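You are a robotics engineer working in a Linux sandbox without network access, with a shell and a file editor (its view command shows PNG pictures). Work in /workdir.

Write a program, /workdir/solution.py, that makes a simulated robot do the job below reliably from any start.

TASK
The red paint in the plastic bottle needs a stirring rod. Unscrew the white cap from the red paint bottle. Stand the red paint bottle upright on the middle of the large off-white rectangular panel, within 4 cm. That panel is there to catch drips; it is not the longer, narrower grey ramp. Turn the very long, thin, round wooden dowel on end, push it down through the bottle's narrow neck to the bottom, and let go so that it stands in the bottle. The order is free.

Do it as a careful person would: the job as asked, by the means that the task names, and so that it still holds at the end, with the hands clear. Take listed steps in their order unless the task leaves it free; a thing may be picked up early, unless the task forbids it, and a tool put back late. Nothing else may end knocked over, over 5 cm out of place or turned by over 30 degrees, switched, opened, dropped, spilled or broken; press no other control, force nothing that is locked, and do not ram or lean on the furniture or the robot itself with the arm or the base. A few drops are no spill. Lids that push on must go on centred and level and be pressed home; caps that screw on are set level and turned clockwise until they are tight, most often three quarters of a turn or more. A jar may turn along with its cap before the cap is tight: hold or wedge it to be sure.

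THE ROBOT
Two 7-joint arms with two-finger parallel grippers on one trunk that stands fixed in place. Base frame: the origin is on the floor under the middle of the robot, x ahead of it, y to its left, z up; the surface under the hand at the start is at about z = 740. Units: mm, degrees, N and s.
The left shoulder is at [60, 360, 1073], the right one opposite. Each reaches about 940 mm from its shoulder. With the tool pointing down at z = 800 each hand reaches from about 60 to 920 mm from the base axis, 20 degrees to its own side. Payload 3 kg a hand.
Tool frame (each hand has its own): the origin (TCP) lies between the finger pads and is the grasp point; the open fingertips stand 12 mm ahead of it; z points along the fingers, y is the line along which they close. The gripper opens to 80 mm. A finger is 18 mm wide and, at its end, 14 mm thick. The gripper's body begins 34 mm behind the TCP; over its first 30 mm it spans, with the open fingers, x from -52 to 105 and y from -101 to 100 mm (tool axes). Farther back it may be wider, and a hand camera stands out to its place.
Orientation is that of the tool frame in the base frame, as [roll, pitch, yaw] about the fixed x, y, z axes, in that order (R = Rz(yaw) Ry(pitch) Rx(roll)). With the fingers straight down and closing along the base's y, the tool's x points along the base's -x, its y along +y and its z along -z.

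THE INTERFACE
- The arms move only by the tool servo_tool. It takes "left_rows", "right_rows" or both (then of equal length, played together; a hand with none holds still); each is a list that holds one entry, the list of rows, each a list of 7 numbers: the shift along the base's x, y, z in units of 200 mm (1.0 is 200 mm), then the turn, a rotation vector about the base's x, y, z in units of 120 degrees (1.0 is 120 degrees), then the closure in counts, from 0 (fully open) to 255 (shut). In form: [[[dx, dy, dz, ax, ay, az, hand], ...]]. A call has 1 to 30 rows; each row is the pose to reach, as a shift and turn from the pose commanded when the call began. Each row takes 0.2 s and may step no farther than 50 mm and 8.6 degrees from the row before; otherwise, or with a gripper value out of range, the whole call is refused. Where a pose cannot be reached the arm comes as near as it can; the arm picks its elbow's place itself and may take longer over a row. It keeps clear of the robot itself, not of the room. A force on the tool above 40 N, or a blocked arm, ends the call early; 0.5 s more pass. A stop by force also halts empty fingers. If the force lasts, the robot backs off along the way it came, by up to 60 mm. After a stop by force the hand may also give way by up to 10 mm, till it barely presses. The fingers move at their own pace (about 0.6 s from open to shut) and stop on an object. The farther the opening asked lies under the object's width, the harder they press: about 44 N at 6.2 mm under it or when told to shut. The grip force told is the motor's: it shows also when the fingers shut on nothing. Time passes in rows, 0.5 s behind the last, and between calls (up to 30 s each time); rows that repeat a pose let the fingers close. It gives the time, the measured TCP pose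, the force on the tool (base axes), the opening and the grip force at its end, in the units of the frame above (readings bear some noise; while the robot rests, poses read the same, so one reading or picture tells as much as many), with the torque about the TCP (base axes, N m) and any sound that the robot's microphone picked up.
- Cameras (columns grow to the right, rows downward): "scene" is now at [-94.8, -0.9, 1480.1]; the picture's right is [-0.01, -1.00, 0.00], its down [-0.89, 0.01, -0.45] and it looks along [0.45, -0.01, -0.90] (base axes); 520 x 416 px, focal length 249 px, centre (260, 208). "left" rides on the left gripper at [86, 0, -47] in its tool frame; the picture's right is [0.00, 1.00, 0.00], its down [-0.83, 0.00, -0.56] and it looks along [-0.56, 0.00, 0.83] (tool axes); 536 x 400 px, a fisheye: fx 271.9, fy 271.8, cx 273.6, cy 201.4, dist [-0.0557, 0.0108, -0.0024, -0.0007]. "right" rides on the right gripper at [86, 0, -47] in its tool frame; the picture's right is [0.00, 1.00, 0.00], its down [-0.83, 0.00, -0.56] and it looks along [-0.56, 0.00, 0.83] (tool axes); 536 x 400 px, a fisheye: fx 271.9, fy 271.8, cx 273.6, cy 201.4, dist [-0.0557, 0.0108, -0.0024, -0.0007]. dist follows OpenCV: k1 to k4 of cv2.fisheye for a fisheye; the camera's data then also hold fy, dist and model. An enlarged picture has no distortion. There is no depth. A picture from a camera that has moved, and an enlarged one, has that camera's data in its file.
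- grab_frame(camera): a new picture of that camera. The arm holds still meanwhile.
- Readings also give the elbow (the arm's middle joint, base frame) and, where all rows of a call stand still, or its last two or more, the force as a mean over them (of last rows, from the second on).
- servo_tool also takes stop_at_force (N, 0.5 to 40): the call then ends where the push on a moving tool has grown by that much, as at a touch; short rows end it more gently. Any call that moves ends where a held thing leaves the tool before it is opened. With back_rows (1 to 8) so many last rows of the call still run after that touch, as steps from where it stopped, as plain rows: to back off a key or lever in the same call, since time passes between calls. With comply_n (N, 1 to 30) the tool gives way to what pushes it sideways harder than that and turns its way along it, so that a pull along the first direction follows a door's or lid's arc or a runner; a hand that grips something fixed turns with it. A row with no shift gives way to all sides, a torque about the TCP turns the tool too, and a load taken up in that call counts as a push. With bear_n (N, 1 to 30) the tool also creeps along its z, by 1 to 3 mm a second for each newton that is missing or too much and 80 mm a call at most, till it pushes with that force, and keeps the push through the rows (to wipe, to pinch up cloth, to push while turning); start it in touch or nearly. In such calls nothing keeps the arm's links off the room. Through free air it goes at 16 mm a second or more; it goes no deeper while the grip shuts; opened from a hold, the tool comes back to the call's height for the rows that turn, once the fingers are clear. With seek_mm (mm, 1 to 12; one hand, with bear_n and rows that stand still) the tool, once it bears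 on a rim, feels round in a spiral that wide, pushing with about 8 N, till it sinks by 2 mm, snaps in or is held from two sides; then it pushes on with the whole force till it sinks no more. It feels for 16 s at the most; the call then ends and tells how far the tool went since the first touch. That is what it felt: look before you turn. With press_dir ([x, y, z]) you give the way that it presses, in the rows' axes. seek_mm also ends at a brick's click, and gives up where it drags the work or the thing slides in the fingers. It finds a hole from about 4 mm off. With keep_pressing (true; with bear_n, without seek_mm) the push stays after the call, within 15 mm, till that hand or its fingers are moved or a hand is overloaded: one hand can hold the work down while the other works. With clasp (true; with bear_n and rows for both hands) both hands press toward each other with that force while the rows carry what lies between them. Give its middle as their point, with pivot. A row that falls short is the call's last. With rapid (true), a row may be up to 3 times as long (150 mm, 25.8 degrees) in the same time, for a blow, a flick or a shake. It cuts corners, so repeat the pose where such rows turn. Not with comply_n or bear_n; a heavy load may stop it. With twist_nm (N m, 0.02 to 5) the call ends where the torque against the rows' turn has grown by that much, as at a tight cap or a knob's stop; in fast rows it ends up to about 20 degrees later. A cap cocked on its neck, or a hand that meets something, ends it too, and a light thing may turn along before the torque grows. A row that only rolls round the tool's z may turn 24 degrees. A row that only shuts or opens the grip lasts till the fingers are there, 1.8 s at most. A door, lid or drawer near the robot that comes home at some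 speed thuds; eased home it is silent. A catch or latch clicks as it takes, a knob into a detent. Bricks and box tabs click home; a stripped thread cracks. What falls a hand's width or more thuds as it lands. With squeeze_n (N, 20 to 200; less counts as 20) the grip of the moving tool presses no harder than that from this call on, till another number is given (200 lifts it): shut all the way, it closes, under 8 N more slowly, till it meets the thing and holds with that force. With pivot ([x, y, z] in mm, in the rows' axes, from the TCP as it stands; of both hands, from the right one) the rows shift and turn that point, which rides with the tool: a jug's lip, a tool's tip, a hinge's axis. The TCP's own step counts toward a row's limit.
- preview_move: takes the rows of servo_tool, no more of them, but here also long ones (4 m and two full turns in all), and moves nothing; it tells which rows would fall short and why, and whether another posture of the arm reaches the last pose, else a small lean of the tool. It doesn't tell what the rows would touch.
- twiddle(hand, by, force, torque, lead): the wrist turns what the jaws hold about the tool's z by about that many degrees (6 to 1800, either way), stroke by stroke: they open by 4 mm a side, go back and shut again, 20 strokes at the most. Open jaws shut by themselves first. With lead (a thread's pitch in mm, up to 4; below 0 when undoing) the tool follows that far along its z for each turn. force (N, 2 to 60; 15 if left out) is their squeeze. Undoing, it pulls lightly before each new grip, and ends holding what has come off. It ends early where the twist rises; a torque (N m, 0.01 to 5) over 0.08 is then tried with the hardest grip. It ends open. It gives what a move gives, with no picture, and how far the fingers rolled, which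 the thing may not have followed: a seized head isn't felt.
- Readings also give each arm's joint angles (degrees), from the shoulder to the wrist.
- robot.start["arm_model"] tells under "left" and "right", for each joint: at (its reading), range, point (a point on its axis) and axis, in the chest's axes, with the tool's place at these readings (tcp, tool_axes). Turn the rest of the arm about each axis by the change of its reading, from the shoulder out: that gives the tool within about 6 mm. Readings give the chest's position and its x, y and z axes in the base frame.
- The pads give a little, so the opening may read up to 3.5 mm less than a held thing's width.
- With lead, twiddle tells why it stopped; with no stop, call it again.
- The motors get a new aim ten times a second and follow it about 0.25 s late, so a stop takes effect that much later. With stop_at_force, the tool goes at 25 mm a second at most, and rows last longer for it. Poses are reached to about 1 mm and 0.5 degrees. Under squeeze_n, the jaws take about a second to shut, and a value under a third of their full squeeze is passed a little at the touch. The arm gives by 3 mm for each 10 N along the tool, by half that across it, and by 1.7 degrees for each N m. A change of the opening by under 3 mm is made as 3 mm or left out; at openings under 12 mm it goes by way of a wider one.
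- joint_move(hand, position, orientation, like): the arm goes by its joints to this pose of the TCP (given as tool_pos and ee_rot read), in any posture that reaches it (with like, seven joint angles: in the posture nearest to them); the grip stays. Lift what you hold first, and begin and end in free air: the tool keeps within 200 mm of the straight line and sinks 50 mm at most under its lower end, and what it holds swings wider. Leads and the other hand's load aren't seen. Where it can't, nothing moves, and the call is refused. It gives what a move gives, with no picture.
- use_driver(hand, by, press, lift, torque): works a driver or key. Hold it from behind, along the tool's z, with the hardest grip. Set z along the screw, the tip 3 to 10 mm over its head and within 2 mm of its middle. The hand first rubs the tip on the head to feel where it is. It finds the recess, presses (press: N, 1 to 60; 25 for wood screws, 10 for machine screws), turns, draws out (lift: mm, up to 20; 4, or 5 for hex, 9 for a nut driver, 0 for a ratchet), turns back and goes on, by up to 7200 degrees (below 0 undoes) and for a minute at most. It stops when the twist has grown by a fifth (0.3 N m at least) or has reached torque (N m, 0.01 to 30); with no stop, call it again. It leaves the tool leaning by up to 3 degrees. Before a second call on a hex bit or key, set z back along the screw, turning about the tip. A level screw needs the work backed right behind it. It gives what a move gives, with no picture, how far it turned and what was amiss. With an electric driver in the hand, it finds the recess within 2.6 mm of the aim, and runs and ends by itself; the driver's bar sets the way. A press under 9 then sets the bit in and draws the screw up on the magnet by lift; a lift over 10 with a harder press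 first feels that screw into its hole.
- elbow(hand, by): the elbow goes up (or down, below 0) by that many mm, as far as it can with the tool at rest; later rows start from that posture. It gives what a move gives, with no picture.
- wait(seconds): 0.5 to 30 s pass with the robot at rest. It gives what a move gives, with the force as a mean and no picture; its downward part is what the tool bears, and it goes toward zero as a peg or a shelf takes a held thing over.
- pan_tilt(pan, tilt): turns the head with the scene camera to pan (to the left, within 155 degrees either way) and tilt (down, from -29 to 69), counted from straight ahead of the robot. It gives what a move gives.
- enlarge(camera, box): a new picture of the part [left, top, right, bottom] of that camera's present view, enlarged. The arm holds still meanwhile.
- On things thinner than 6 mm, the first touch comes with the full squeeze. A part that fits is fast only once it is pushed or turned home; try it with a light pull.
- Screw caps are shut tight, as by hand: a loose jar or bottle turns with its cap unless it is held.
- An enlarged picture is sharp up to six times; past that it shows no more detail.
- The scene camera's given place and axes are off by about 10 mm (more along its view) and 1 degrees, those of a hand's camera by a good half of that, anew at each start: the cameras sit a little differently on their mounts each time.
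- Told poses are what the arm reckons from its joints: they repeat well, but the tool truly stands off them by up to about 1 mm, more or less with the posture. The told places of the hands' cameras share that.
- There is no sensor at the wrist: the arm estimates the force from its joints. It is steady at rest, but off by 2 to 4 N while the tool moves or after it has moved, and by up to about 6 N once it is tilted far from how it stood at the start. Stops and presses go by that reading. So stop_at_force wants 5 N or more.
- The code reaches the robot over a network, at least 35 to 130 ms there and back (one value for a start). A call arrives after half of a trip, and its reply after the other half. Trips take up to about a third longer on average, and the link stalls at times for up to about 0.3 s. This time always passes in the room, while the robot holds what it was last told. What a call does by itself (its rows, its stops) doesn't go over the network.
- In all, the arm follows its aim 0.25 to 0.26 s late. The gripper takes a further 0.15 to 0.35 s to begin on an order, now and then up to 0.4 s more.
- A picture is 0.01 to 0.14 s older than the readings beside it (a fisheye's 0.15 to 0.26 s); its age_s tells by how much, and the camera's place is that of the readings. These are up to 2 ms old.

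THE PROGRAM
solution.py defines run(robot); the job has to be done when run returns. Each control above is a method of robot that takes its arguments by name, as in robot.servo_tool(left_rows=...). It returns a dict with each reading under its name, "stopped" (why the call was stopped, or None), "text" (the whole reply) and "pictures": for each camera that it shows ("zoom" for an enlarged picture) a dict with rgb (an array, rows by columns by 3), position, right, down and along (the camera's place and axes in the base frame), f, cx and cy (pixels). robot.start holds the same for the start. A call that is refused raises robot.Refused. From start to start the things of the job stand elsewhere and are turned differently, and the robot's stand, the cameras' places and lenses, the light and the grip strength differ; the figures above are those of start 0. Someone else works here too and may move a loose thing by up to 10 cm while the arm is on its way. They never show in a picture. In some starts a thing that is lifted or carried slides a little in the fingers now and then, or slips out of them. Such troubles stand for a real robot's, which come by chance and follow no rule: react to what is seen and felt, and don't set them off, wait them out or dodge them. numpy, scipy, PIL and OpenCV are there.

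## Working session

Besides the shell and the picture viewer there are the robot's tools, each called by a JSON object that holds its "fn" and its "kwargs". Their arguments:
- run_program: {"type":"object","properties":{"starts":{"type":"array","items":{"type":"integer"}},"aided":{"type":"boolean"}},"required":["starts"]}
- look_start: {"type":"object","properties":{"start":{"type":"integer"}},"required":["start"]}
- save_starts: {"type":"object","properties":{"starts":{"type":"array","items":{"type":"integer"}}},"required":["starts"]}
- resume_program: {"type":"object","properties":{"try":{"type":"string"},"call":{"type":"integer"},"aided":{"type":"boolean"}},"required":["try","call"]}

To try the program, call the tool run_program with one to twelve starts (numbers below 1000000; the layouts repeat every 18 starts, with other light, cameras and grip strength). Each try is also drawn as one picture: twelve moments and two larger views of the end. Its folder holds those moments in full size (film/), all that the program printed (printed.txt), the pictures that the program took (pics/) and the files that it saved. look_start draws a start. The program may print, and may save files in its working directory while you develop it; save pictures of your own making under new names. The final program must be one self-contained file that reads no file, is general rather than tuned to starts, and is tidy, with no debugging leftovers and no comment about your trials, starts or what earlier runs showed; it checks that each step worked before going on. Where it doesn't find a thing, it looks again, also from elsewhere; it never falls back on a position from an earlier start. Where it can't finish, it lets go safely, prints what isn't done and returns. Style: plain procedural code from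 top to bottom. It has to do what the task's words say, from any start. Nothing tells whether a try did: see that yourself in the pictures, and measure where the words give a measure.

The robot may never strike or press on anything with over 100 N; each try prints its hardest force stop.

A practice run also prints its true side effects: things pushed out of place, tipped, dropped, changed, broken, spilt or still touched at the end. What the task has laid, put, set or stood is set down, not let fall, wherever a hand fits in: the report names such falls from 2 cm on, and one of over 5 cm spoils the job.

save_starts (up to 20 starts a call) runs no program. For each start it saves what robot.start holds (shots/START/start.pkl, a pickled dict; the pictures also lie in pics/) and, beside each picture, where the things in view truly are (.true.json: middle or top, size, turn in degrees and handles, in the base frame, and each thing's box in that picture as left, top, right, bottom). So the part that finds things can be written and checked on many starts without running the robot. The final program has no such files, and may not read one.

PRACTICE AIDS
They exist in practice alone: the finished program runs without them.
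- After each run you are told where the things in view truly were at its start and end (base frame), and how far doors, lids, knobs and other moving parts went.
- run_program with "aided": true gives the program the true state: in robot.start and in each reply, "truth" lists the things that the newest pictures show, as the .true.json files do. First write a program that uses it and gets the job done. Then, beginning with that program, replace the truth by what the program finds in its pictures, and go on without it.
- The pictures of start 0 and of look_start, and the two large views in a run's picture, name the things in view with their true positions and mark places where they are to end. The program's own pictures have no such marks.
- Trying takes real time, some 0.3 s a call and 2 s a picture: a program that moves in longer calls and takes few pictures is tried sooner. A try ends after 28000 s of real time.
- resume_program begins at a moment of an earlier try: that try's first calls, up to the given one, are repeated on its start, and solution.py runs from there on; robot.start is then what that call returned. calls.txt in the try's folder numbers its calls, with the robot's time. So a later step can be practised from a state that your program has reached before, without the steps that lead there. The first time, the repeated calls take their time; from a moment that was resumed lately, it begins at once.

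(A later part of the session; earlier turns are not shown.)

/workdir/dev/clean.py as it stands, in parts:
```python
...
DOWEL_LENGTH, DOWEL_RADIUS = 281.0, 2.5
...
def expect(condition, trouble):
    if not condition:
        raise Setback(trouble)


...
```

```bash
cd /workdir; cat dev/p3_job.py
```

```text
# ---------------------------------------------------------------- the bench

def find_closed_bottle(pic):
    return find_bottle(pic, CLOSED_BOTTLE)


def off_panel(job, place):
    """How far this place lies outside the panel; below 0 on it."""
    middle, heading = job.panel
    return beyond_panel(*(place[:2] - middle), heading)


def floor_at(job, place):
    """The height that a thing stands on at this place."""
    return BENCH + PANEL_THICKNESS * (off_panel(job, place) < 0)


def survey(job):
    """Finds the three things and chooses the spot where the bottle is to be opened."""
    views, bottles = [], []
    for hand in ("left", "right"):
        go_high(job, hand, VIEWS[hand][0])
        pic = look(job, hand)
        base = find_closed_bottle(pic)
        bottles += [] if base is None else [(distance(base, pic["position"]), base)]
        views.append((pic, 0 if base is None else draw_bottle(pic, base, CLOSED_BOTTLE, margin=7)))
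    (left, _), (right, _) = views
    job.panel = (find_whole_panel(left) or find_whole_panel(right)
                 or search(job, ("left", "right"), find_whole_panel, "panel")[0])
    job.dowel = job.dowel_home = find_dowel(right) or search(job, ("right", "left"), find_dowel, "dowel")[0]
    job.bottle = (min(bottles, key=lambda seen: seen[0])[1] if bottles
                  else search(job, ("right", "left"), find_closed_bottle, "bottle")[0])
    job.maps = map_bench(views, job.dowel, [(job.panel[0], 120)])
    job.spot = choose_place(job.maps, SHARED, (480, 40), BOTTLE_ROOM)


# ---------------------------------------------------------------- moving the bottle

def measure_camera(job, hand, base):
    """Sees the bottle from three headings, which parts the camera's error from the bottle's place."""
    arm = job.arms[hand]
    blocks, places = [], []
    for heading in CAP_HEADINGS[hand]:
        move(job, hand, base + HOVER * UP, heading)
        seen, match = fit_bottle(look(job, hand), base, CLOSED_BOTTLE, height=True)
        expect(match > 0.55, "the bottle is no longer under the hand")
        blocks.append(np.c_[np.eye(3)[:, :2], orientation(job, hand).as_matrix()])
        places.append(seen - base[2] * UP)
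    blocks, places = np.vstack(blocks), np.concatenate(places)
    solution = np.linalg.lstsq(blocks, places, rcond=None)[0]
    misfit = (blocks @ solution - places).reshape(3, 3)
    expect(abs(misfit[:, :2]).max() < 2 and abs(solution[2:]).max() < 35, "the bottle moved while it was measured")
    arm.camera_error = solution[2:]
    return point(solution, base[2])


def see_bottle(job, hand, shape, within):
    """Updates the place of the standing bottle from close by; it has to be about where it was."""
    base, match = fit_bottle(look(job, hand), job.bottle, shape)
    moved = distance(base, job.bottle)
    if match > 0.5:
        job.bottle = base
    expect(match > 0.5 and moved < within, "the bottle is not where it was")


def hover_over_cap(job, hand):
    """Brings the open hand over the cap from above, and measures where the bottle stands."""
    arm = job.arms[hand]
    grip(job, hand, 80)
    heading = CAP_HEADINGS[hand][0 if arm.camera_error is None else -1]
    move(job, hand, point(arm.position, max(arm.position[2], 1000)))
    move(job, hand, point(job.bottle, 1000), heading, 90)
    base = find_closed_bottle(look(job, hand))
    if base is None:
        job.bottle = search(job, (hand,), find_closed_bottle, "bottle")[0]
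        raise Setback("the bottle has been moved")
    job.bottle = point(base, floor_at(job, base))
    if arm.camera_error is None:
        job.bottle = measure_camera(job, hand, job.bottle)
    else:
        move(job, hand, job.bottle + HOVER * UP)
        see_bottle(job, hand, CLOSED_BOTTLE, 15)


def set_down(job, hand):
    """Lowers the held bottle till it stands, and lets go of it."""
    floor = floor_at(job, job.bottle)
    above = touch_down(job, hand, job.arms[hand].rest - BENCH + floor)
    job.bottle = point(job.bottle, floor)
    expect(abs(above) < 5, "the bottle does not stand where it should")
    release(job, hand)


def carry(job, hand, shape, target):
    """Takes the held bottle slowly and low to above the target, watching it in the fingers after each stride.

    The strides are short where it could catch on the panel's edge. Where it has slid and there is level ground
    under it, it is set down and gripped anew."""
    arm = job.arms[hand]
    height, radius, what = (CAP_GRIP, CAP_RADIUS, "cap") if arm.dip > 45 else (BODY_GRIP, BODY_RADIUS, "bottle")
    edge_from, edge_to = -15, BODY_RADIUS + 12
    for _ in range(70):
        way, outside = target[:2] - job.bottle[:2], off_panel(job, job.bottle)
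        if np.linalg.norm(way) < 4:
            return
        over_edge = edge_from < outside < edge_to and job.bottle[2] > BENCH + 3
        if arm.position[2] - job.bottle[2] > height + 7 and not over_edge:
            set_down(job, hand)
            see_bottle(job, hand, shape, 15)
            move(job, hand, job.bottle + height * UP, speed=8)
            grasp(job, hand, radius, BENCH + height, what)
            continue
        stride = 60 if outside < edge_from else np.clip(outside - edge_to, 12, 60)
        way *= 0 if job.bottle[2] < CARRY_HEIGHT - 6 else min(1, stride / np.linalg.norm(way))
        hold = job.bottle - arm.position
        job.bottle = point(job.bottle[:2] + way, CARRY_HEIGHT)
        move(job, hand, job.bottle - hold, speed=7)
        base, match = fit_bottle(look(job, hand), job.bottle, shape, height=True)
        expect(match > 0.45 and holds(job, hand), "the bottle slipped out of the fingers")
        job.bottle, arm.rest = base, BENCH + arm.position[2] - base[2]
    raise Setback("the bottle keeps sliding in the fingers")


def bring_bottle(job):
    """Carries the bottle by its cap to the spot, with the right hand if that reaches it.

    Ends with the right hand open over the cap."""
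    hand, other = ("right", "left") if distance(job.bottle, RIGHT_SHOULDER) < RIGHT_REACH else ("left", "right")
    go_high(job, other, PARKED[other])
    hover_over_cap(job, hand)
    if distance(job.bottle, job.spot) > 12:
        move(job, hand, job.bottle + HOVER * UP)
        move(job, hand, job.bottle + CAP_GRIP * UP, speed=14)
        see_bottle(job, hand, CLOSED_BOTTLE, 4)
        grasp(job, hand, CAP_RADIUS, BENCH + CAP_GRIP, "cap")
        carry(job, hand, CLOSED_BOTTLE, job.spot)
        set_down(job, hand)
        grip(job, hand, 80)
        withdraw(job, hand)
    if hand == "left":
        go_high(job, hand, PARKED[hand])
        hover_over_cap(job, "right")
    else:
        see_bottle(job, hand, CLOSED_BOTTLE, 15)
    expect(distance(job.bottle, job.spot) < 20, "the bottle is not at the spot")


def take_by_body(job, eye, shape, height):
    """The left hand comes in level from the left and shuts on the bottle; eye is the hand that watches."""
    grip(job, "left", 80)
    move(job, "left", point(job.bottle + (0, 200, 0), 1080), 270, 55)
    move(job, "left", job.bottle + (0, 130, 160), 270, 0)
    move(job, "left", job.bottle + (0, 70, height + 12), speed=30)
    see_bottle(job, eye, shape, 12)
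    move(job, "left", job.bottle + (0, 50, height + 10), speed=15)
    move(job, "left", job.bottle + (0, 0, height + 10), speed=12)
    move(job, "left", job.bottle + height * UP, speed=8)
    grasp(job, "left", BODY_RADIUS, BENCH + height, "bottle")
    see_bottle(job, eye, shape, 5)


def hold_bottle(job):
    bring_bottle(job)
    take_by_body(job, "right", CLOSED_BOTTLE, LOW_GRIP)


# ---------------------------------------------------------------- the cap

def neck_shows(job):
    """Whether the left camera sees the bare neck. The bottle's known place then tells that camera's error."""
    arm = job.arms["left"]
    base, match = fit_bottle(look(job, "left"), job.bottle, OPEN_BOTTLE, height=True)
    shows = match > 0.72 and np.linalg.norm(base - job.bottle) < 29
    if shows:
        known = 0 if arm.camera_error is None else arm.camera_error
        arm.camera_error = known + orientation(job, "left").inv().apply(base - job.bottle)
    return shows


def unscrew_cap(job):
    """Turns the cap anticlockwise stroke by stroke, till it follows a light pull, and lifts it off.

    A cap that has been turned before may lie loose on the neck, so it gets a pull before any further turn."""
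    move(job, "right", job.bottle + HOVER * UP, 235, TWIST_DIP)
    grip(job, "right", 60)
    place = job.bottle + TWIST_GRIP * UP
    for stroke in range(14):
        move(job, "right", place, 235, speed=12)
        grasp(job, "right", CAP_RADIUS, None, "cap")
        if stroke > 0 or not job.cap_turned:
            place, job.cap_turned = place + 0.8 * UP, True
            move(job, "right", place, 305)
        before = position(job, "right")[2]
        move(job, "right", place + 5 * UP, speed=3)
        if position(job, "right")[2] - before > 3.4:
            move(job, "right", place + 38 * UP, speed=8)
            expect(holds(job, "right"), "the cap slipped out of the fingers")
            return
        move(job, "right", place)
        grip(job, "right", 42)
    raise Setback("the cap does not come off")


def cap_stands(job):
    """Whether the cap reaches down to the bench on the side of the right camera."""
    pic = look(job, "right")
    across = point(job.cap, BENCH) + [[(aside, -6, 0) for aside in range(-30, 31)]]
    value = sample(pic, pic["smooth"], across).mean(2)
    return np.count_nonzero(value > 2 * np.percentile(value, 20)) > 14


def lower_cap_over_neck(job):
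    """Lowers the held cap onto the bottle; if it lands on the mouth's rim, the hand feels round for the neck."""
    arm = job.arms["right"]
    arm.rest = job.bottle[2] + TWIST_GRIP + 3
    if touch_down(job, "right", arm.rest) > 8:
        job.reading = job.robot.servo_tool(right_rows=[[[0, 0, 0, 0, 0, 0, arm.closure]]],
                                           bear_n=6, seek_mm=5, press_dir=[0, 0, -1])
        arm.position, arm.orientation = position(job, "right"), orientation(job, "right")


def put_cap_down(job):
    """Stands the cap on the bench. If it clings to a finger, it goes back over the neck, which strips it off."""
    arm = job.arms["right"]
    x, y = job.bottle[:2]
    job.cap = choose_place(job.maps, (x - 120, x + 120, y - 200, y - 104), (x - 20, y - 110), CAP_ROOM)
    over_neck, over_bench = (arm.position, arm.heading), (point(job.cap, arm.position[2]), 270)
    move(job, "right", *over_bench, speed=30)
    arm.rest = BENCH + TWIST_GRIP - CAP_RIM
    move(job, "right", point(job.cap, arm.rest + 22), speed=30)
    touch_down(job, "right", arm.rest)
    release(job, "right")
    move(job, "right", arm.position + 16 * UP, speed=8)
    if not cap_stands(job):
        move(job, "right", arm.position - 15 * UP, speed=4, guard=10)
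        grasp(job, "right", CAP_RADIUS, arm.position[2], "cap")
        move(job, "right", *over_bench, speed=30)
        move(job, "right", *over_neck, speed=30)
        lower_cap_over_neck(job)
        raise Setback("the cap clings to a finger")
    withdraw(job, "right")


def remove_cap(job):
    if not (job.cap_turned and neck_shows(job)):
        unscrew_cap(job)
        put_cap_down(job)
        expect(neck_shows(job), "the cap is still on the bottle")


# ---------------------------------------------------------------- the dowel

def choose_dowel_grip(job, pic, ends, offsets):
    """Place, heading and offset from the dowel's middle of a grip with room for the hand.

    The hand heads for one of the given ends, which becomes the top."""
    low_things = [(job.panel[0], 120)] + ([] if job.cap is None else [(job.cap, 45)])
    maps = map_bench([(pic, 0)], job.dowel, low_things)
    choices = []
    for end in ends:
        heading = 100 + (heading_of(end - np.mean(job.dowel, 0)) - 100) % 360
        if heading < 400:
            places = end - np.outer(DOWEL_LENGTH / 2 - offsets, toward(heading))
            spare = spare_room(maps, places, heading, PICK_ROOM)
            scores = np.minimum(spare, 25) - 0.2 * abs(offsets - 50) - 0.02 * heading
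            best = scores.argmax()
            choices.append((scores[best], places[best], heading, offsets[best]))
    score, *choice = max(choices, key=lambda choice: choice[0])
    expect(score > -55, "there is no room for the hand at the dowel")
    return choice


def see_dowel(job, place, heading, within):
    """A close look at the dowel, which has to pass within so many mm of this place.

    Returns the nearest place on it, its heading, and how far it shows from there toward that heading."""
    lines = wooden_lines(look(job, "right"), 60)
    for a, b in sorted(lines, key=lambda line: -distance(*line)):
        turn = (heading_of(a - b) - heading + 90) % 180 - 90
        along = toward(heading + turn)
        nearest = a + ((place - a) @ along) * along
        first, last = sorted(np.array([a - place, b - place]) @ along)
        if abs(turn) < 14 and distance(nearest, place) < within and first < 80 and last > -80:
            return nearest, heading + turn, last
    raise Setback("the dowel is not where it was")


def pinch_dowel(job, place, heading, offset):
    """Pinches the dowel with the fingertips just clear of the bench, and lifts it a little."""
    rest = BENCH + FINGERTIP
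    grip(job, "right", 30)
    move(job, "right", point(place, 1020), heading)
    move(job, "right", point(place, 880))
    lift_elbow(job)
    place, heading, reach = see_dowel(job, place, heading, 25)
    shift = reach + offset - DOWEL_LENGTH / 2
    expect(abs(shift) < 30, "the dowel is not where it was")
    place = place + shift * toward(heading)
    move(job, "right", point(place, rest + 14), heading, speed=25)
    place, heading, _ = see_dowel(job, place, heading, 8)
    move(job, "right", point(place, rest + 9), heading, speed=10)
    expect(touch_down(job, "right", rest, lowest=1.0) < 3, "the fingers do not get down to the dowel")
    see_dowel(job, place, heading, 7)
    grasp(job, "right", DOWEL_RADIUS, rest, "dowel")
    move(job, "right", point(place, rest + 28), speed=8)
    go_on_with_dowel(job, point(place, 930), heading, 90)


def look_for_dowel(job):
    grip(job, "right", 80)
    job.dowel, pic = search(job, ("right",), find_dowel, "dowel", np.mean(job.dowel, 0) - (40, 0))
    return pic


def pick_dowel(job):
    """Takes the dowel a little off its middle. Returns the length below the grip.

    If it has come to lean on the bottle or the left hand, it is first taken by its lower end and laid back."""
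    pic = look_for_dowel(job)
    x, y = (np.linspace(*job.dowel, 30) - job.bottle[:2]).T
    if np.any((abs(x) < 110) & (y > -BODY_RADIUS)):
        pinch_dowel(job, *choose_dowel_grip(job, pic, job.dowel[:1], np.array([115.0, 120.0])))
        job.dowel = right_end, left_end = job.dowel_home
        heading = heading_of(right_end - left_end)
        move(job, "right", point(right_end - 25 * toward(heading), 930), heading, speed=30)
        job.arms["right"].way_back = [(point(job.arms["right"].position, BENCH + 50), heading, 90)]
        let_go(job, "right")
        pic = look_for_dowel(job)
    place, heading, offset = choose_dowel_grip(job, pic, job.dowel, np.arange(20.0, 105.0, 5.0))
    pinch_dowel(job, place, heading, offset)
    return DOWEL_LENGTH / 2 + offset


def go_on_with_dowel(job, target, heading, dip, speed=30):
    """Moves the hand with the dowel, and notes the way back."""
    arm = job.arms["right"]
    arm.way_back.append((arm.position, arm.heading, arm.dip))
    move(job, "right", target, heading, dip, speed=speed)
    lift_elbow(job)
    expect(holds(job, "right"), "the dowel slipped out of the fingers")


def measure_tip(job, tip):
    """Hangs the dowel left and right of the neck, in the left camera's view; if it does not show, at other places.

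    tip is where its lower end should be, from the hand; returns where it is."""
    eye, home = look(job, "left")["position"], job.arms["right"].position
    for sides in ([-31, 31], [-26, 37], [-37, 26]):
        headings, pics, hands = heading_of(job.bottle - eye) + np.array(sides), [], []
        for heading in headings:
            station = point(eye[:2] + 125 * toward(heading), job.bottle[2] + MOUTH - 18)
            move(job, "right", station - tip, speed=25)
            pics.append(look(job, "left"))
            hands.append(position(job, "right"))
            move(job, "right", home, speed=25)
        sights = [find_hanging_dowel(*view) for view in zip(pics, pics[::-1], headings)]
        if all(sights) or not holds(job, "right"):
            break
    job.empty_neck = pics[-1]
    expect(all(sights), "the dowel's lower end is not to be seen")
    (a, b), ((heading_a, slope_a), (heading_b, slope_b)) = eye - np.array(hands), sights
    reach_a, reach_b = np.linalg.solve(np.c_[toward(heading_a), -toward(heading_b)], (b - a)[:2])
    return point(a[:2] + reach_a * toward(heading_a), min(a[2] + reach_a * slope_a, b[2] + reach_b * slope_b))


def insert_dowel(job):
    """Turns the dowel on end, pushes it down to the bottle's bottom and lets go."""
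    arm = job.arms["right"]
    length = pick_dowel(job)
    pinch = np.array([0, FINGERTIP - DOWEL_RADIUS, 0])
    tip = pinch - length * UP
    mouth = job.bottle + MOUTH * UP
    beside = mouth + (0, -105, 20)
    go_on_with_dowel(job, point(beside, 980), 90, 75)
    go_on_with_dowel(job, beside - tip, 90, 0)

    tip = measure_tip(job, tip)
    dip = np.degrees(np.arctan2(tip[1] - pinch[1], -tip[2]))
    expect(abs(dip) < 25 and abs(tip[0]) < 15 and tip[2] < -150, "the dowel has shifted in the fingers")
    tip = (attitude(90, dip) * attitude(90, 0).inv()).apply(tip)
    go_on_with_dowel(job, beside - tip, 90, dip)
    go_on_with_dowel(job, mouth + 20 * UP - tip, 90, dip, speed=20)
    arm.way_back.append((arm.position, 90, dip))
    above = touch_down(job, "right", job.bottle[2] + 3.5 - tip[2])
    expect(-12 < above < 50 and holds(job, "right"), "the dowel did not reach the bottle's bottom")
    release(job, "right")
    withdraw(job, "right")


def dowel_stands(job):
    """Whether the left camera sees the dowel rise out of the neck."""
    if job.empty_neck is None:
        return False
    pic = look(job, "left")
    eye = pic["position"]
    sight = find_hanging_dowel(pic, job.empty_neck, heading_of(job.bottle - eye))
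    if sight is None:
        return False
    low = eye + distance(eye, job.bottle) * point(toward(sight[0]), sight[1])
    return distance(low, job.bottle) < 12 and abs(low[2] - job.bottle[2] - MOUTH) < 8


def stand_dowel(job):
    if not dowel_stands(job):
        insert_dowel(job)
        expect(dowel_stands(job), "the dowel does not stand in the bottle")


# ---------------------------------------------------------------- the panel

def see_panel_from_head(job):
    """The panel under or near the carried bottle, whose known place tells the head camera's error."""
    pic = look_from_head(job, point(job.bottle, BENCH + 30), 210)
    seen = find_bottle(pic, OPEN_BOTTLE, job.bottle)
    if seen is None:
        return None
    pic["position"] = pic["position"] + job.bottle - seen
    hidden = draw_arm(job, "left", pic, draw_bottle(pic, job.bottle, OPEN_BOTTLE, margin=5))
    return find_panel(pic, hidden, 0.25)


def see_from_above(job):
    """Finds the panel and the open bottle anew, with the left hand high above them."""
    def find_both(pic):
        base = find_bottle(pic, OPEN_BOTTLE, point(job.bottle, floor_at(job, job.bottle)))
        if base is None:
            return None
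        panel = find_panel(pic, draw_bottle(pic, base, OPEN_BOTTLE, margin=5), 0.5)
        return panel and (base, panel)

    above = (job.bottle[:2] + job.panel[0]) / 2 - (60, 0)
    (base, job.panel), _ = search(job, ("left",), find_both, "upright bottle with the panel", above)
    job.bottle = point(base, floor_at(job, base))


def place_bottle(job):
    """Stands the bottle on the panel's middle, and checks that from above."""
    if job.arms["left"].rest is None:
        see_from_above(job)
        take_by_body(job, "left", OPEN_BOTTLE, BODY_GRIP)
    for _ in range(3):
        carry(job, "left", OPEN_BOTTLE, job.panel[0])
        seen = see_panel_from_head(job)
        if seen is None or not 20 < distance(seen[0], job.panel[0]) < 140:
            break
        job.panel = seen
    set_down(job, "left")
    withdraw(job, "left")
    see_from_above(job)
    expect(distance(job.bottle, job.panel[0]) < 25, "the bottle is not on the panel's middle")


# ---------------------------------------------------------------- the job

# What is to be done, how, which hands let go before another attempt, how many attempts there are,
# and whether the later steps need it.
STEPS = [("finding the things", survey, (), 2, True),
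         ("taking hold of the bottle", hold_bottle, ("left", "right"), 6, True),
         ("taking off the cap", remove_cap, ("right",), 5, True),
         ("standing the dowel in the bottle", stand_dowel, ("right",), 6, False),
         ("standing the bottle on the panel", place_bottle, ("left",), 5, True)]


def free_hands(job, hands):
    for hand in hands:
        for _ in range(3):
            try:
                let_go(job, hand)
                break
            except (Setback, job.robot.Refused):
                continue


def attempt(job, step, hands, attempts):
    """Does a step, starting it afresh after a setback. Tells whether it worked in the end."""
    for _ in range(attempts):
        try:
            step(job)
            return True
        except (Setback, job.robot.Refused) as setback:
            print(f"Setback: {setback}.")
            free_hands(job, hands)
    return False


def run(robot):
    job = start_job(robot)
    undone = [name for name, *_ in STEPS]
    for name, step, hands, attempts, needed in STEPS:
        if attempt(job, step, hands, attempts):
            undone.remove(name)
        elif needed:
            free_hands(job, ("right", "left"))
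            break
    if undone:
        print(f"Not done: {', '.join(undone)}.")
    else:
        print("The open bottle stands on the panel with the dowel in it.")
```

```bash
cd /workdir; for d in runs/079_* runs/074_*; do echo $d $(grep "choose_dowel_grip  ->" $d/trace.txt | tail -1 | sed 's/.*-> //' | cut -c1-45) $(grep "measure_tip (" $d/trace.txt | tail -1 | sed 's/.*measure_tip//' | cut -c1-70); done; sed -n 100,160p runs/079_start846/trace.txt | cut -c1-200
```

```text
runs/079_start808 ([ 421.7 -268.2], 239.70, 50.00) < pick_dowel (, [ 0. 9.5 -190.5]) -> [ 0.7 9.7 -191.9] < insert_dowel
runs/079_start813 ([ 423. -217.1], 240.29, 50.00) < pick_dowel (, [ 0. 9.5 -190.5]) -> [ 0.6 13.3 -193.2] < insert_dowel
runs/079_start825 ([ 469.3 -316.8], 239.41, 50.00) < pick_dowel (, [ 0. 9.5 -190.5]) -> [ 0.8 13.3 -192.4] < insert_dowel
runs/079_start837 ([ 391.7 -315.6], 239.01, 50.00) < pick_dowel (, [ 0. 9.5 -190.5]) -> [ 1.1 11.9 -190.3] < insert_dowel
runs/079_start840 ([ 472.5 -321.2], 240.86, 50.00) < pick_dowel (, [ 0. 9.5 -190.5]) -> [ 1.7 10.5 -192. ] < insert_dowel
runs/079_start846 ([ 453.3 -316.4], 239.69, 20.00) < pick_dowel (, [ 0. 9.5 -160.5]) -> [ 0.1 9.8 -150.2] < insert_dowel
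runs/079_start856 ([ 435.7 -332.5], 239.12, 20.00) < pick_dowel (, [ 0. 9.5 -160.5]) -> [ -0.1 9.4 -154.1] < insert_dowel
runs/079_start857 ([ 470. -269.8], 240.57, 50.00) < pick_dowel (, [ 0. 9.5 -190.5]) -> [ -1.5 10.8 -192.6] < insert_dowel
runs/079_start860 ([ 422.7 -217.8], 239.98, 50.00) < pick_dowel (, [ 0. 9.5 -190.5]) -> [ 0.4 10.5 -193.8] < insert_dowel
runs/079_start861 ([ 475.2 -314.4], 240.26, 50.00) < pick_dowel (, [ 0. 9.5 -190.5]) -> [ 1.3 9.8 -193.6] < insert_dowel
runs/079_start862 ([ 422.6 -266.4], 239.76, 50.00) < pick_dowel (, [ 0. 9.5 -190.5]) -> [ 0.6 31.7 -191.3] < insert_dowel
runs/079_start863 ([ 419.9 -211.9], 239.50, 50.00) < pick_dowel (, [ 0. 9.5 -190.5]) -> [ -0.8 14.3 -192.3] < insert_dowel
runs/074_start824 ([ 421.9 -224.6], 240.70, 50.00) < pick_dowel (, [ 0. 9.5 -190.5]) -> [ -0.1 17.7 -193.4] < insert_dowel
runs/074_start825 ([ 465.5 -393.5], 239.48, 50.00) < pick_dowel (, [ 0. 9.5 -190.5]) -> [ 0.2 17.7 -192.7] < insert_dowel
runs/074_start826 ([ 420.4 -267.4], 240.47, 50.00) < pick_dowel (, [ 0. 9.5 -190.5]) -> [ -1.3 10.7 -193.4] < insert_dowel
runs/074_start827 ([ 423.8 -216.7], 239.88, 50.00) < pick_dowel (, [ 0. 9.5 -190.5]) -> [ -0.5 10.1 -192.1] < insert_dowel
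runs/074_start828 ([ 422.7 -269.4], 239.88, 50.00) < pick_dowel (, [ 0. 9.5 -190.5]) -> [ -0.3 20.7 -191.8] < insert_dowel
runs/074_start829 ([ 367.5 -269.5], 239.94, 50.00) < pick_dowel (, [ 0. 9.5 -190.5]) -> [ -1.4 13.3 -191.2] < insert_dowel
runs/074_start830 ([ 421.8 -265.9], 239.97, 50.00) < pick_dowel (, [ 0. 9.5 -190.5]) -> [ -2.7 7.7 -193.8] < insert_dowel
runs/074_start831 ([ 425.4 -216.7], 239.93, 50.00) < pick_dowel (, [ 0. 9.5 -190.5]) -> [ -0. 17. -192.] < insert_dowel
runs/074_start832 ([ 423.9 -320.2], 240.40, 50.00) < pick_dowel (, [ 0. 9.5 -190.5]) -> [ 0.4 10.7 -191.4] < insert_dowel
runs/074_start833 ([ 416.7 -267. ], 240.28, 50.00) < pick_dowel (, [ 0. 9.5 -190.5]) -> [ -0.8 16.2 -195.3] < insert_dowel
runs/074_start834 ([ 420.5 -321.5], 239.99, 50.00) < pick_dowel (, [ 0. 9.5 -190.5]) -> [ 0.1 9.6 -194.1] < insert_dowel
runs/074_start835 ([ 475.2 -216.9], 239.66, 50.00) < pick_dowel (, [ 0. 9.5 -190.5]) -> [ 0.4 9.2 -194.2] < insert_dowel
 123.0 fit_bottle ({}, [477.4  39.8 740. ]) -> ([475.7  30.8 734.5], 0.90) < neck_shows
 123.0 neck_shows  -> True < remove_cap
 123.0 dowel_stands  -> False < stand_dowel
 124.7   r [452.1, -71.0, 914.4] F[-0.9, 1.2, -1.0] gap 80.0 G0.0 q -45 14 78 144 -8 26 -51  
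 126.5   r [451.9, -70.6, 1059.8] F[0.2, 0.6, -0.5] gap 80.0 G0.1 q -83 26 120 136 -16 51 -41  
 131.1   r [401.9, -221.1, 1164.6] F[-1.4, 1.0, 0.6] gap 80.0 G0.0 q -115 42 147 136 -21 81 42  
 131.1 PIC 15 search<look_for_dowel 
 131.1 find_dowel  -> ([ 377.9 -343.5], [520.  -97.3]) < search
 131.1 choose_dowel_grip  -> ([ 423.2 -265.2], 240.01, 50.00) < pick_dowel
 132.9   r [401.9, -221.1, 1164.7] F[-1.3, 1.1, 0.4] gap 30.3 G0.1 q -115 42 147 136 -21 81 42  
 136.0   r [422.6, -264.9, 1019.9] F[-1.5, -0.3, 1.4] gap 30.3 G0.1 q -105 48 123 150 -42 67 -11  
 137.6   r [422.8, -265.9, 879.9] F[-0.1, -0.2, 1.7] gap 30.3 G0.0 q -90 31 96 156 -53 40 -8  
 139.3 PIC 16 see_dowel<w 
 139.3 see_dowel (, [ 423.2 -265.2], 240.01, 25) -> ([ 424.2 -265.8], 239.99, 90.30) < pinch_dowel
 141.7   r [424.1, -265.4, 765.5] F[-0.4, -0.8, 0.7] gap 30.3 G0.0 q -126 -22 152 153 54 12 -85  
 141.7 PIC 17 see_dowel<w 
 141.7 see_dowel RAISED the dowel is not where it was
 141.7 pinch_dowel RAISED the dowel is not where it was
 141.7 PRINT Setback: the dowel is not where it was.
 142.8   r [424.1, -265.3, 765.7] F[-0.5, -0.9, 0.7] gap 35.4 G0.0 q -126 -22 152 153 54 12 -85  
 144.0   r [424.0, -265.3, 765.7] F[-0.3, -0.9, 0.8] gap 54.3 G0.1 q -126 -22 152 153 54 12 -85  
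 146.5   r [424.2, -265.8, 914.5] F[-1.0, -0.5, -0.4] gap 54.3 G0.1 q -111 22 120 158 -32 38 -22  
 146.5 dowel_stands  -> False < stand_dowel
 147.6   r [424.2, -265.8, 914.4] F[-0.8, -0.6, 0.1] gap 80.0 G0.1 q -111 22 120 158 -32 38 -22  
 149.4   r [424.0, -265.8, 1059.5] F[-1.1, 0.2, 0.0] gap 80.0 G0.0 q -118 40 137 148 -28 66 -21  
 152.6   r [408.8, -220.5, 1164.9] F[-1.1, -0.5, 0.0] gap 80.0 G0.1 q -117 40 148 136 -20 80 41  
 152.6 PIC 18 search<look_for_dowel 
 152.6 find_dowel  -> ([ 392.5 -419.8], [ 534.7 -176.6]) < search
 152.6 choose_dowel_grip  -> ([ 453.3 -315.8], 239.69, 20.00) < pick_dowel
 154.4   r [408.8, -220.4, 1164.9] F[-1.0, -0.3, -0.2] gap 29.8 G0.1 q -117 40 148 136 -20 80 41  
 157.5   r [453.6, -315.9, 1020.0] F[-0.9, 0.1, 1.9] gap 29.8 G0.1 q -109 45 119 147 -42 67 -20  
 159.1   r [453.7, -315.7, 880.0] F[-0.6, 0.3, 1.1] gap 29.8 G0.0 q -92 31 91 152 -52 41 -16  
 160.6 PIC 19 see_dowel<w 
 160.6 see_dowel (, [ 453.3 -315.8], 239.69, 25) -> ([ 454.4 -316.4], 239.62, 108.19) < pinch_dowel
 163.0   r [461.0, -305.6, 765.5] F[-1.7, 0.1, 1.7] gap 29.8 G0.1 q -127 -26 146 148 56 17 -93  
 163.0 PIC 20 see_dowel<w 
 163.0 see_dowel (, [ 460.6 -305.8], 239.62, 8) -> ([ 461.3 -306.2], 239.65, 88.33) < pinch_dowel
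 164.2   r [460.8, -306.3, 760.8] F[-1.6, -0.4, 1.1] gap 29.8 G0.0 q -125 -28 144 147 60 18 -95  
 166.2   r [461.4, -307.0, 753.9] F[-1.6, -0.8, 1.4] gap 29.8 G0.1 q -124 -30 144 146 63 18 -98  
 167.3   r [461.1, -306.5, 753.3] F[-1.0, -0.4, 1.7] gap 29.8 G0.2 q -125 -30 145 146 63 18 -98  
 167.3 touch_down (, right, 752.00) -> 1.30 < pinch_dowel
 167.3 PIC 21 see_dowel<w 
 167.3 see_dowel (, [ 461.3 -306.2], 239.65, 7) -> ([ 461.7 -306.4], 240.02, -30.76) < pinch_dowel
 168.7   r [461.1, -306.5, 753.3] F[-1.2, -0.2, 1.7] gap 3.8 G32.2 q -125 -30 145 146 63 18 -98  
 170.4   r [461.3, -306.4, 779.7] F[-1.2, 0.1, 0.3] gap 3.8 G32.0 q -119 -25 138 148 56 20 -92  
 172.7   r [461.3, -306.6, 929.4] F[-2.1, -0.3, -0.8] gap 3.8 G32.0 q -54 -22 66 152 31 41 -75  
 172.7 pinch_dowel  -> None < pick_dowel
 176.6   r [469.4, -186.0, 955.3] F[-0.8, 0.1, -0.2] gap 3.8 G32.4 q -63 -37 82 138 46 64 3  
 180.4   r [476.9, -65.2, 979.7] F[-0.5, -0.1, 0.2] gap 3.8 G32.3 q -59 -48 83 132 69 69 77  
 184.2   r [477.7, -74.2, 1053.2] F[-0.7, 4.5, -2.0] gap 3.8 G31.5 q -66 1 78 144 99 82 35  
 184.2 PIC 22 measure_tip<w 
 186.0   r [411.1, -19.0, 1015.1] F[-0.5, 2.2, -2.0] gap 3.8 G32.2 q -54 -2 77 151 111 80 27  
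 186.0 PIC 23 measure_tip<w 
 187.9   r [477.7, -74.6, 1053.1] F[-0.3, 3.1, -1.4] gap 3.8 G32.4 q -58 0 70 144 100 82 35  
 189.7   r [539.5, -23.7, 1015.0] F[-0.2, 1.7, -0.8] gap 3.8 G32.1 q -39 28 60 129 91 59 31  
 189.7 PIC 24 measure_tip<w 
 191.5   r [477.5, -75.3, 1053.3] F[0.6, 2.7, -2.8] gap 3.8 G31.7 q -62 0 74 144 100 82 35  
 191.5 find_hanging_dowel  -> (235.73, -0.17) < measure_tip
 191.5 find_hanging_dowel  -> (298.45, -0.18) < measure_tip
 191.5 measure_tip (, [   0.     9.5 -160.5]) -> [  -1.4   11.6 -148. ] < insert_dowel
 191.5 PRINT Setback: the dowel has shifted in the fingers.
```

```bash
cd /workdir; sed -n 112,172p runs/079_start837/trace.txt | cut -c1-200; cat dev/p2_motion.py
```

```text
 135.0   r [458.1, -70.8, 914.6] F[0.2, 0.4, 0.5] gap 80.0 G0.0 q -24 6 58 143 10 27 -65  
 136.7   r [458.5, -70.7, 1060.0] F[1.6, 1.7, -0.4] gap 80.0 G0.0 q -20 -19 51 134 30 55 -77  
 141.3   r [405.2, -227.7, 1165.2] F[-0.2, 0.9, 0.0] gap 80.0 G0.1 q -37 -50 41 135 31 86 -9  
 141.3 PIC 18 search<look_for_dowel 
 141.3 find_dowel  -> ([ 375.  -345.1], [ 518.5 -100.9]) < search
 141.3 choose_dowel_grip  -> ([ 420.8 -267. ], 239.56, 50.00) < pick_dowel
 142.8   r [405.3, -227.5, 1165.2] F[-0.1, 0.9, 0.0] gap 30.6 G0.1 q -37 -50 41 135 31 86 -9  
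 146.0   r [421.0, -267.9, 1020.2] F[0.2, 0.9, 0.3] gap 30.6 G0.1 q -26 -35 40 153 25 57 -65  
 147.5   r [420.6, -267.4, 880.1] F[1.7, 0.7, 0.2] gap 30.6 G0.0 q -37 -11 56 160 20 27 -59  
 147.5 PIC 19 see_dowel<w 
 147.5 see_dowel (, [ 420.8 -267. ], 239.56, 25) -> ([ 422.  -267.8], 239.47, 88.22) < pinch_dowel
 150.0   r [422.9, -266.9, 765.7] F[0.0, 0.7, 0.3] gap 30.6 G0.1 q -23 21 25 153 -54 11 -4  
 150.0 PIC 20 see_dowel<w 
 150.0 see_dowel (, [ 423.2 -265.8], 239.47, 8) -> ([ 424.2 -266.4], 239.33, 96.42) < pinch_dowel
 151.1   r [423.5, -266.9, 760.8] F[-1.0, 0.2, -2.1] gap 30.6 G0.0 q -22 22 24 152 -56 11 -2  
 153.2   r [424.2, -266.5, 754.5] F[0.3, -1.4, 0.9] gap 30.6 G0.1 q -20 23 22 151 -58 10 0  
 154.3   r [424.1, -266.6, 753.5] F[0.0, 0.4, -0.8] gap 30.6 G0.1 q -20 24 22 151 -58 10 0  
 154.3 touch_down (, right, 752.00) -> 1.50 < pinch_dowel
 154.3 PIC 21 see_dowel<w 
 154.3 see_dowel (, [ 424.2 -266.4], 239.33, 7) -> ([ 424.1 -266.4], 239.34, 93.32) < pinch_dowel
 155.6   r [424.1, -266.6, 753.5] F[0.1, 0.5, -0.8] gap 3.8 G30.3 q -20 24 22 151 -58 10 0  
 157.4   r [423.8, -267.0, 780.1] F[-0.3, -0.5, -1.0] gap 3.8 G30.2 q -26 18 30 155 -48 12 -8  
 159.7   r [424.0, -266.8, 929.7] F[0.9, -0.7, -0.6] gap 3.8 G30.3 q -35 -24 54 158 30 40 -66  
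 159.7 pinch_dowel  -> None < pick_dowel
 163.4   r [451.4, -166.9, 954.9] F[0.1, 0.1, 0.5] gap 3.8 G30.0 q -54 -29 78 141 39 59 11  
 167.2   r [478.4, -66.3, 980.3] F[-0.4, 1.2, 0.8] gap 3.8 G30.2 q -58 -39 84 133 63 62 80  
 170.9   r [479.0, -75.8, 1083.5] F[0.8, 2.0, 0.7] gap 3.8 G30.0 q -47 -6 58 144 101 87 40  
 170.9 PIC 22 measure_tip<w 
 172.9   r [411.8, -15.9, 1045.1] F[1.6, 1.0, 0.6] gap 3.8 G29.9 q -41 -11 64 152 114 86 34  
 172.9 PIC 23 measure_tip<w 
 174.9   r [478.6, -75.8, 1083.6] F[2.9, 3.0, 0.6] gap 3.8 G29.7 q -47 -7 58 144 101 87 40  
 176.7   r [540.3, -21.8, 1045.6] F[2.3, 3.1, 1.3] gap 3.8 G29.9 q -39 22 59 129 93 64 35  
 176.7 PIC 24 measure_tip<w 
 178.5   r [478.0, -76.3, 1083.7] F[0.9, 2.8, 0.9] gap 3.8 G29.2 q -51 -8 61 144 102 89 40  
 178.5 find_hanging_dowel  -> (235.21, 0.18) < measure_tip
 178.5 find_hanging_dowel  -> (298.45, 0.17) < measure_tip
 178.5 measure_tip (, [   0.     9.5 -190.5]) -> [  -0.6   12.6 -133.6] < insert_dowel
 178.5 PRINT Setback: the dowel has shifted in the fingers.
 182.3   r [478.8, -66.9, 980.2] F[1.9, 1.1, -0.4] gap 3.8 G29.4 q -58 -41 84 133 65 64 79  
 186.1   r [451.8, -166.2, 955.0] F[1.3, 0.8, 0.7] gap 3.8 G30.3 q -55 -30 79 140 40 60 10  
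 189.8   r [424.1, -267.0, 930.0] F[-0.2, 0.1, 1.2] gap 3.8 G30.3 q -37 -25 56 157 31 41 -67  
 192.2   r [423.3, -267.2, 779.4] F[-1.0, -0.6, 1.2] gap 3.8 G29.9 q -32 20 34 154 -53 14 -5  
 194.2   r [423.9, -266.6, 760.3] F[0.6, -0.6, 0.0] gap 3.8 G30.1 q -28 24 29 151 -62 13 1  
 195.9   r [423.9, -267.1, 754.8] F[0.9, 0.4, -0.1] gap 3.8 G29.4 q -27 25 28 151 -64 13 3  
 197.0   r [424.0, -267.3, 754.5] F[1.6, 0.1, -0.1] gap 3.8 G29.9 q -27 25 28 151 -64 13 3 stopped in row 3 (right hand): the force on the tool changed by as much as was asked; the commanded pose now 
 198.1   r [423.8, -267.7, 754.7] F[0.3, 0.3, 0.3] gap 3.8 G29.7 q -27 25 28 151 -63 13 1 stopped in row 3 (right hand): the force on the tool changed by as much as was asked; the commanded pose now l
 198.1 touch_down (, right, 752.00) -> 2.70 < let_go
 199.3   r [423.8, -266.8, 754.7] F[0.9, -0.6, 0.9] gap 9.8 G0.0 q -27 25 28 151 -63 13 2  
 200.3   r [423.8, -266.8, 754.7] F[0.9, -0.5, 1.0] gap 27.7 G0.0 q -27 25 28 151 -63 13 2  
 203.1   r [423.6, -266.4, 915.2] F[1.6, 0.0, 0.8] gap 27.7 G0.0 q -39 -22 59 158 32 38 -68  
 203.1 PIC 25 dowel_stands<w 
 203.1 find_hanging_dowel  -> None < dowel_stands
 203.1 dowel_stands  -> False < stand_dowel
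 204.8   r [423.6, -266.3, 915.4] F[1.2, 0.3, 0.3] gap 79.5 G0.1 q -39 -22 59 158 32 38 -68  
 206.5   r [423.3, -266.7, 1059.9] F[1.3, -0.2, -0.6] gap 79.5 G0.1 q -33 -41 43 148 29 67 -69  
 209.7   r [406.6, -222.2, 1164.3] F[-0.2, -0.7, 0.2] gap 79.5 G0.0 q -43 -54 45 134 35 90 -12  
 209.7 PIC 26 search<look_for_dowel 
 209.7 find_dowel  -> ([ 345.1 -393.2], [ 490.7 -150.8]) < search
 209.7 choose_dowel_grip  -> ([ 391.7 -315.6], 239.01, 50.00) < pick_dowel
 211.2   r [406.7, -222.2, 1164.3] F[-0.1, -0.6, 0.1] gap 29.8 G0.0 q -43 -54 45 134 35 90 -12  
 214.4   r [391.7, -314.8, 1019.6] F[0.0, 1.3, -1.2] gap 29.8 G0.1 q -31 -44 39 158 30 61 -75  


# ---------------------------------------------------------------- moving and looking

def attitude(heading, dip):
    (c, s), (level, down) = toward(heading), toward(dip)
    x, z = np.array([c * down, s * down, level]), np.array([c * level, s * level, -down])
    return Rotation.from_matrix(np.c_[x, np.cross(z, x), z])


def position(job, hand):
    return np.array(job.reading[hand + "_tool_pos"], float)


def orientation(job, hand):
    return Rotation.from_euler("xyz", job.reading[hand + "_ee_rot"], degrees=True)


def gap(job, hand):
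    return job.reading[hand + "_finger_gap"]


def start_job(robot):
    """Everything the program keeps track of. For each arm that is the pose it was last told to take."""
    job = SimpleNamespace(robot=robot, reading=robot.start, arms={}, bottle=None, panel=None, dowel=None,
                          dowel_home=None, maps=None, spot=None, cap=None, cap_turned=False, empty_neck=None,
                          tables={camera: colour_table(pic) for camera, pic in robot.start["pictures"].items()})
    for hand in ("left", "right"):
        job.arms[hand] = SimpleNamespace(
            position=position(job, hand), orientation=orientation(job, hand), closure=0,
            heading=heading_of(orientation(job, hand).apply([1, 0, 0])), dip=90.0,
            camera_error=None,   # how far off the hand's camera places things, in the tool's axes
            rest=None,           # while it holds something: its height with that thing on the bench
            way_back=[])         # while it holds something: the poses that lead back to where that was
    return job


def move(job, hand, target, heading=None, dip=None, speed=45.0, guard=None):
    """Moves a hand along a straight line, at up to speed mm a row.

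    With a guard (N) the move may end at a touch, and tells whether it did; any other stop is a setback."""
    arm = job.arms[hand]
    start = np.r_[arm.position, arm.heading, arm.dip]
    change = np.r_[target, arm.heading if heading is None else heading, arm.dip if dip is None else dip] - start
    if abs(change).max() < 0.3:
        return False
    steps = max(np.linalg.norm(change[:3]) / speed, np.linalg.norm(change[3:]) / 7.5, 1.0)
    steps *= 1 if guard else np.pi / 2
    calls = int(np.ceil(steps / 30))
    shares = np.linspace(0, 1, int(np.ceil(steps / calls)) + 1)
    shares = shares if guard else (1 - np.cos(np.pi * shares)) / 2
    options = {"stop_at_force": guard} if guard else {}
    for call in range(calls):
        poses = start + np.outer(call + shares, change / calls)
        turns = Rotation.concatenate([attitude(*pose[3:]) for pose in poses])
        rows = np.c_[(poses[:, :3] - arm.position) / 200,
                     (turns * arm.orientation.inv()).as_rotvec(degrees=True) / 120]
        rows = [row + [arm.closure] for row in rows[1:].tolist()]
        job.reading = job.robot.servo_tool(**{hand + "_rows": [rows]}, **options)
        arm.position, arm.orientation, (arm.heading, arm.dip) = poses[-1, :3], turns[-1], poses[-1, 3:]
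        stopped = job.reading["stopped"]
        misses = np.degrees((turns * orientation(job, hand).inv()).magnitude())
        if stopped or np.linalg.norm(position(job, hand) - arm.position) > 10 or misses[-1] > 5:
            arm.position, arm.orientation = position(job, hand), orientation(job, hand)
            arm.heading, arm.dip = poses[misses.argmin(), 3:]
            expect(stopped, f"the {hand} hand does not reach its place")
            expect("left the tool" not in stopped, f"the {hand} hand lost what it held")
            expect(guard, f"the {hand} hand met something")
            return True
    return False


def lift_elbow(job):
    """Takes the right elbow back up if it has swung outward, where wrist and forearm could meet a tall thing."""
    if job.reading["right_elbow"][1] < RIGHT_SHOULDER[1] - 70:
        job.reading = job.robot.elbow(hand="right", by=250)


def grip(job, hand, opening):
    """Takes the fingers to this opening. A stop by force halts them, and then they are told again."""
    arm = job.arms[hand]
    closure = int(round(255 * (1 - min(opening, 80) / 80)))
    if closure == arm.closure:
        return
    arm.closure = closure
    for _ in range(3):
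        job.reading = job.robot.servo_tool(**{hand + "_rows": [[[0, 0, 0, 0, 0, 0, closure]]]})
        if not job.reading["stopped"]:
            return
        arm.position, arm.orientation = position(job, hand), orientation(job, hand)


def holds(job, hand):
    """Whether something keeps the fingers from closing as far as they were told to."""
    return gap(job, hand) > 80 * (1 - job.arms[hand].closure / 255) + 1.5


def grasp(job, hand, radius, rest, what):
    """Shuts the hand on a round thing, which rests on the bench with the hand at the height rest.

    The fingers are told to close only as far as their full force needs, lest they shoot it out past their tips."""
    width = 2 * radius
    grip(job, hand, max(width - 12, 0))
    expect(holds(job, hand) and width - 4 < gap(job, hand) < width + 2.5, f"the hand missed the {what}")
    job.arms[hand].rest = rest


def release(job, hand):
    """Loosens the grip first, so that the thing settles between the fingers, then opens."""
    width = gap(job, hand)
    grip(job, hand, width + 5)
    grip(job, hand, width + 24)
    job.arms[hand].rest, job.arms[hand].way_back = None, []


def touch_down(job, hand, expected, lowest=-14.0):
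    """Lowers the hand till two stops in a row agree. Returns its height, which counts from the expected one.

    It goes no lower than lowest, counted in the same way."""
    xy = job.arms[hand].position[:2]
    for above, speed in ((8, 3.0), (2.5, 1.0)):
        if position(job, hand)[2] > expected + above + 1:
            move(job, hand, point(xy, expected + above), speed=speed, guard=6)
    last = np.inf
    for _ in range(8):
        touched = move(job, hand, point(xy, expected + lowest), speed=0.5, guard=5)
        height = position(job, hand)[2]
        if not touched or last - height < 1:
            break
        last = height
    return height - expected


def withdraw(job, hand):
    """Takes the open hand back the way its fingers point, and up."""
    arm = job.arms[hand]
    if arm.dip > 45:
        move(job, hand, point(arm.position, max(arm.position[2], BENCH + HOVER)), speed=30)
    elif arm.position[2] < 1080:
        back = point(-toward(arm.heading), 0)
        move(job, hand, arm.position + 55 * back + 10 * UP, speed=20)
        move(job, hand, point(arm.position + 30 * back, 1090), dip=40)


def let_go(job, hand):
    """Sets down whatever the hand holds, opens it and takes it clear."""
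    arm = job.arms[hand]
    while arm.way_back and holds(job, hand):
        move(job, hand, *arm.way_back.pop(), speed=30)
    if arm.rest is not None and holds(job, hand):
        touch_down(job, hand, arm.rest)
    if arm.closure > 0:
        release(job, hand)
    withdraw(job, hand)


def look(job, hand):
    """A new picture of a hand's camera, with the camera's known error taken out."""
    pic = dict(job.robot.grab_frame(camera=hand)["pictures"][hand])
    error = job.arms[hand].camera_error
    pic["position"] = np.array(pic["position"]) - (0 if error is None else orientation(job, hand).apply(error))
    return add_colours(pic, job.tables[hand])


def go_high(job, hand, place):
    """Takes the hand high above this place, fingers down."""
    arm = job.arms[hand]
    if arm.position[2] < 1040:
        move(job, hand, point(arm.position, 1060))
    move(job, hand, point(place, VIEW_HEIGHT), 180, 90)


def search(job, hands, finder, what, first=None):
    """Looks down from one place after another till finder finds something. Returns that and the picture."""
    for hand in hands:
        for place in ([] if first is None else [first]) + VIEWS[hand]:
            go_high(job, hand, place)
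            pic = look(job, hand)
            found = finder(pic)
            if found is not None:
                return found, pic
        go_high(job, hand, PARKED[hand])
    raise Setback(f"the {what} is not to be seen")


def look_from_head(job, target, reach):
    """An enlarged picture of the head's camera that shows reach mm around the target."""
    camera = job.robot.start["pictures"]["scene"]
    sight = target - camera["position"]
    job.robot.pan_tilt(pan=float(np.degrees(np.arctan2(sight[1], sight[0]))),
                       tilt=float(np.degrees(np.arctan2(-sight[2], np.hypot(*sight[:2])))))
    half = camera["f"] * reach / np.linalg.norm(sight)
    box = [camera["cx"] - 1.25 * half, camera["cy"] - half, camera["cx"] + 1.25 * half, camera["cy"] + half]
    reply = job.robot.enlarge(camera="scene", box=[int(round(edge)) for edge in box])
    return add_colours(dict(reply["pictures"]["zoom"]), job.tables["scene"])


def draw_arm(job, hand, pic, image):
    """Marks in image the pixels that this hand and its forearm may cover."""
    def corners(box):
        return np.array(np.meshgrid(box[:2], box[2:4], box[4:])).reshape(3, -1).T

    for box in HAND_BOXES:
        fill_hull(image, project(pic, position(job, hand) + orientation(job, hand).apply(corners(box))), 1)
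    wrist = position(job, hand) + orientation(job, hand).apply([30, 0, -230])
    around = corners((-85, 85) * 3)
    fill_hull(image, project(pic, np.r_[wrist + around, job.reading[hand + "_elbow"] + around]), 1)
    return image
```

```bash
cd /workdir; grep -h "see_dowel (" runs/07[49]_*/trace.txt | grep ", 25)" | sed 's/.*-> //' | awk -F, '{print $NF}' | sort -n | awk '{printf "%s ", $1}'; echo
python - <<'E'
p='dev/p3_job.py'
s=open(p).read()
old="""    shift = reach + offset - DOWEL_LENGTH / 2
    expect(abs(shift) < 30, "the dowel is not where it was")
"""
new="""    shift = reach + offset - DOWEL_LENGTH / 2
    if reach > 95:  # the end may lie outside the picture
        shift = max(shift, 0)
    expect(abs(shift) < 30, "the dowel is not where it was")
"""
assert s.count(old)==1
open(p,'w').write(s.replace(old,new))
E
dev/build.sh; cat dev/build.sh
```

```text
83.23) 84.14) 84.54) 85.10) 85.68) 86.40) 86.41) 86.92) 87.44) 87.46) 87.48) 88.17) 88.22) 88.45) 88.97) 89.00) 89.02) 89.76) 89.96) 90.30) 90.50) 90.50) 91.25) 91.34) 93.85) 95.66) 108.19) 108.41) 109.16) 116.68) 
1098 clean.py
#!/bin/bash
cd /workdir/dev; cat p0_head.py p1_vision.py p2_motion.py p3_job.py > clean.py
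if [ "$1" = clean ]; then cp clean.py ../solution.py; elif [ "$1" = faults ]; then cat clean.py dbg.py faults.py > ../solution.py; else cat clean.py dbg.py > ../solution.py; fi
python3 -m pyflakes clean.py 2>/dev/null; python3 -c "import ast;ast.parse(open('/workdir/solution.py').read())"; wc -l clean.py
```

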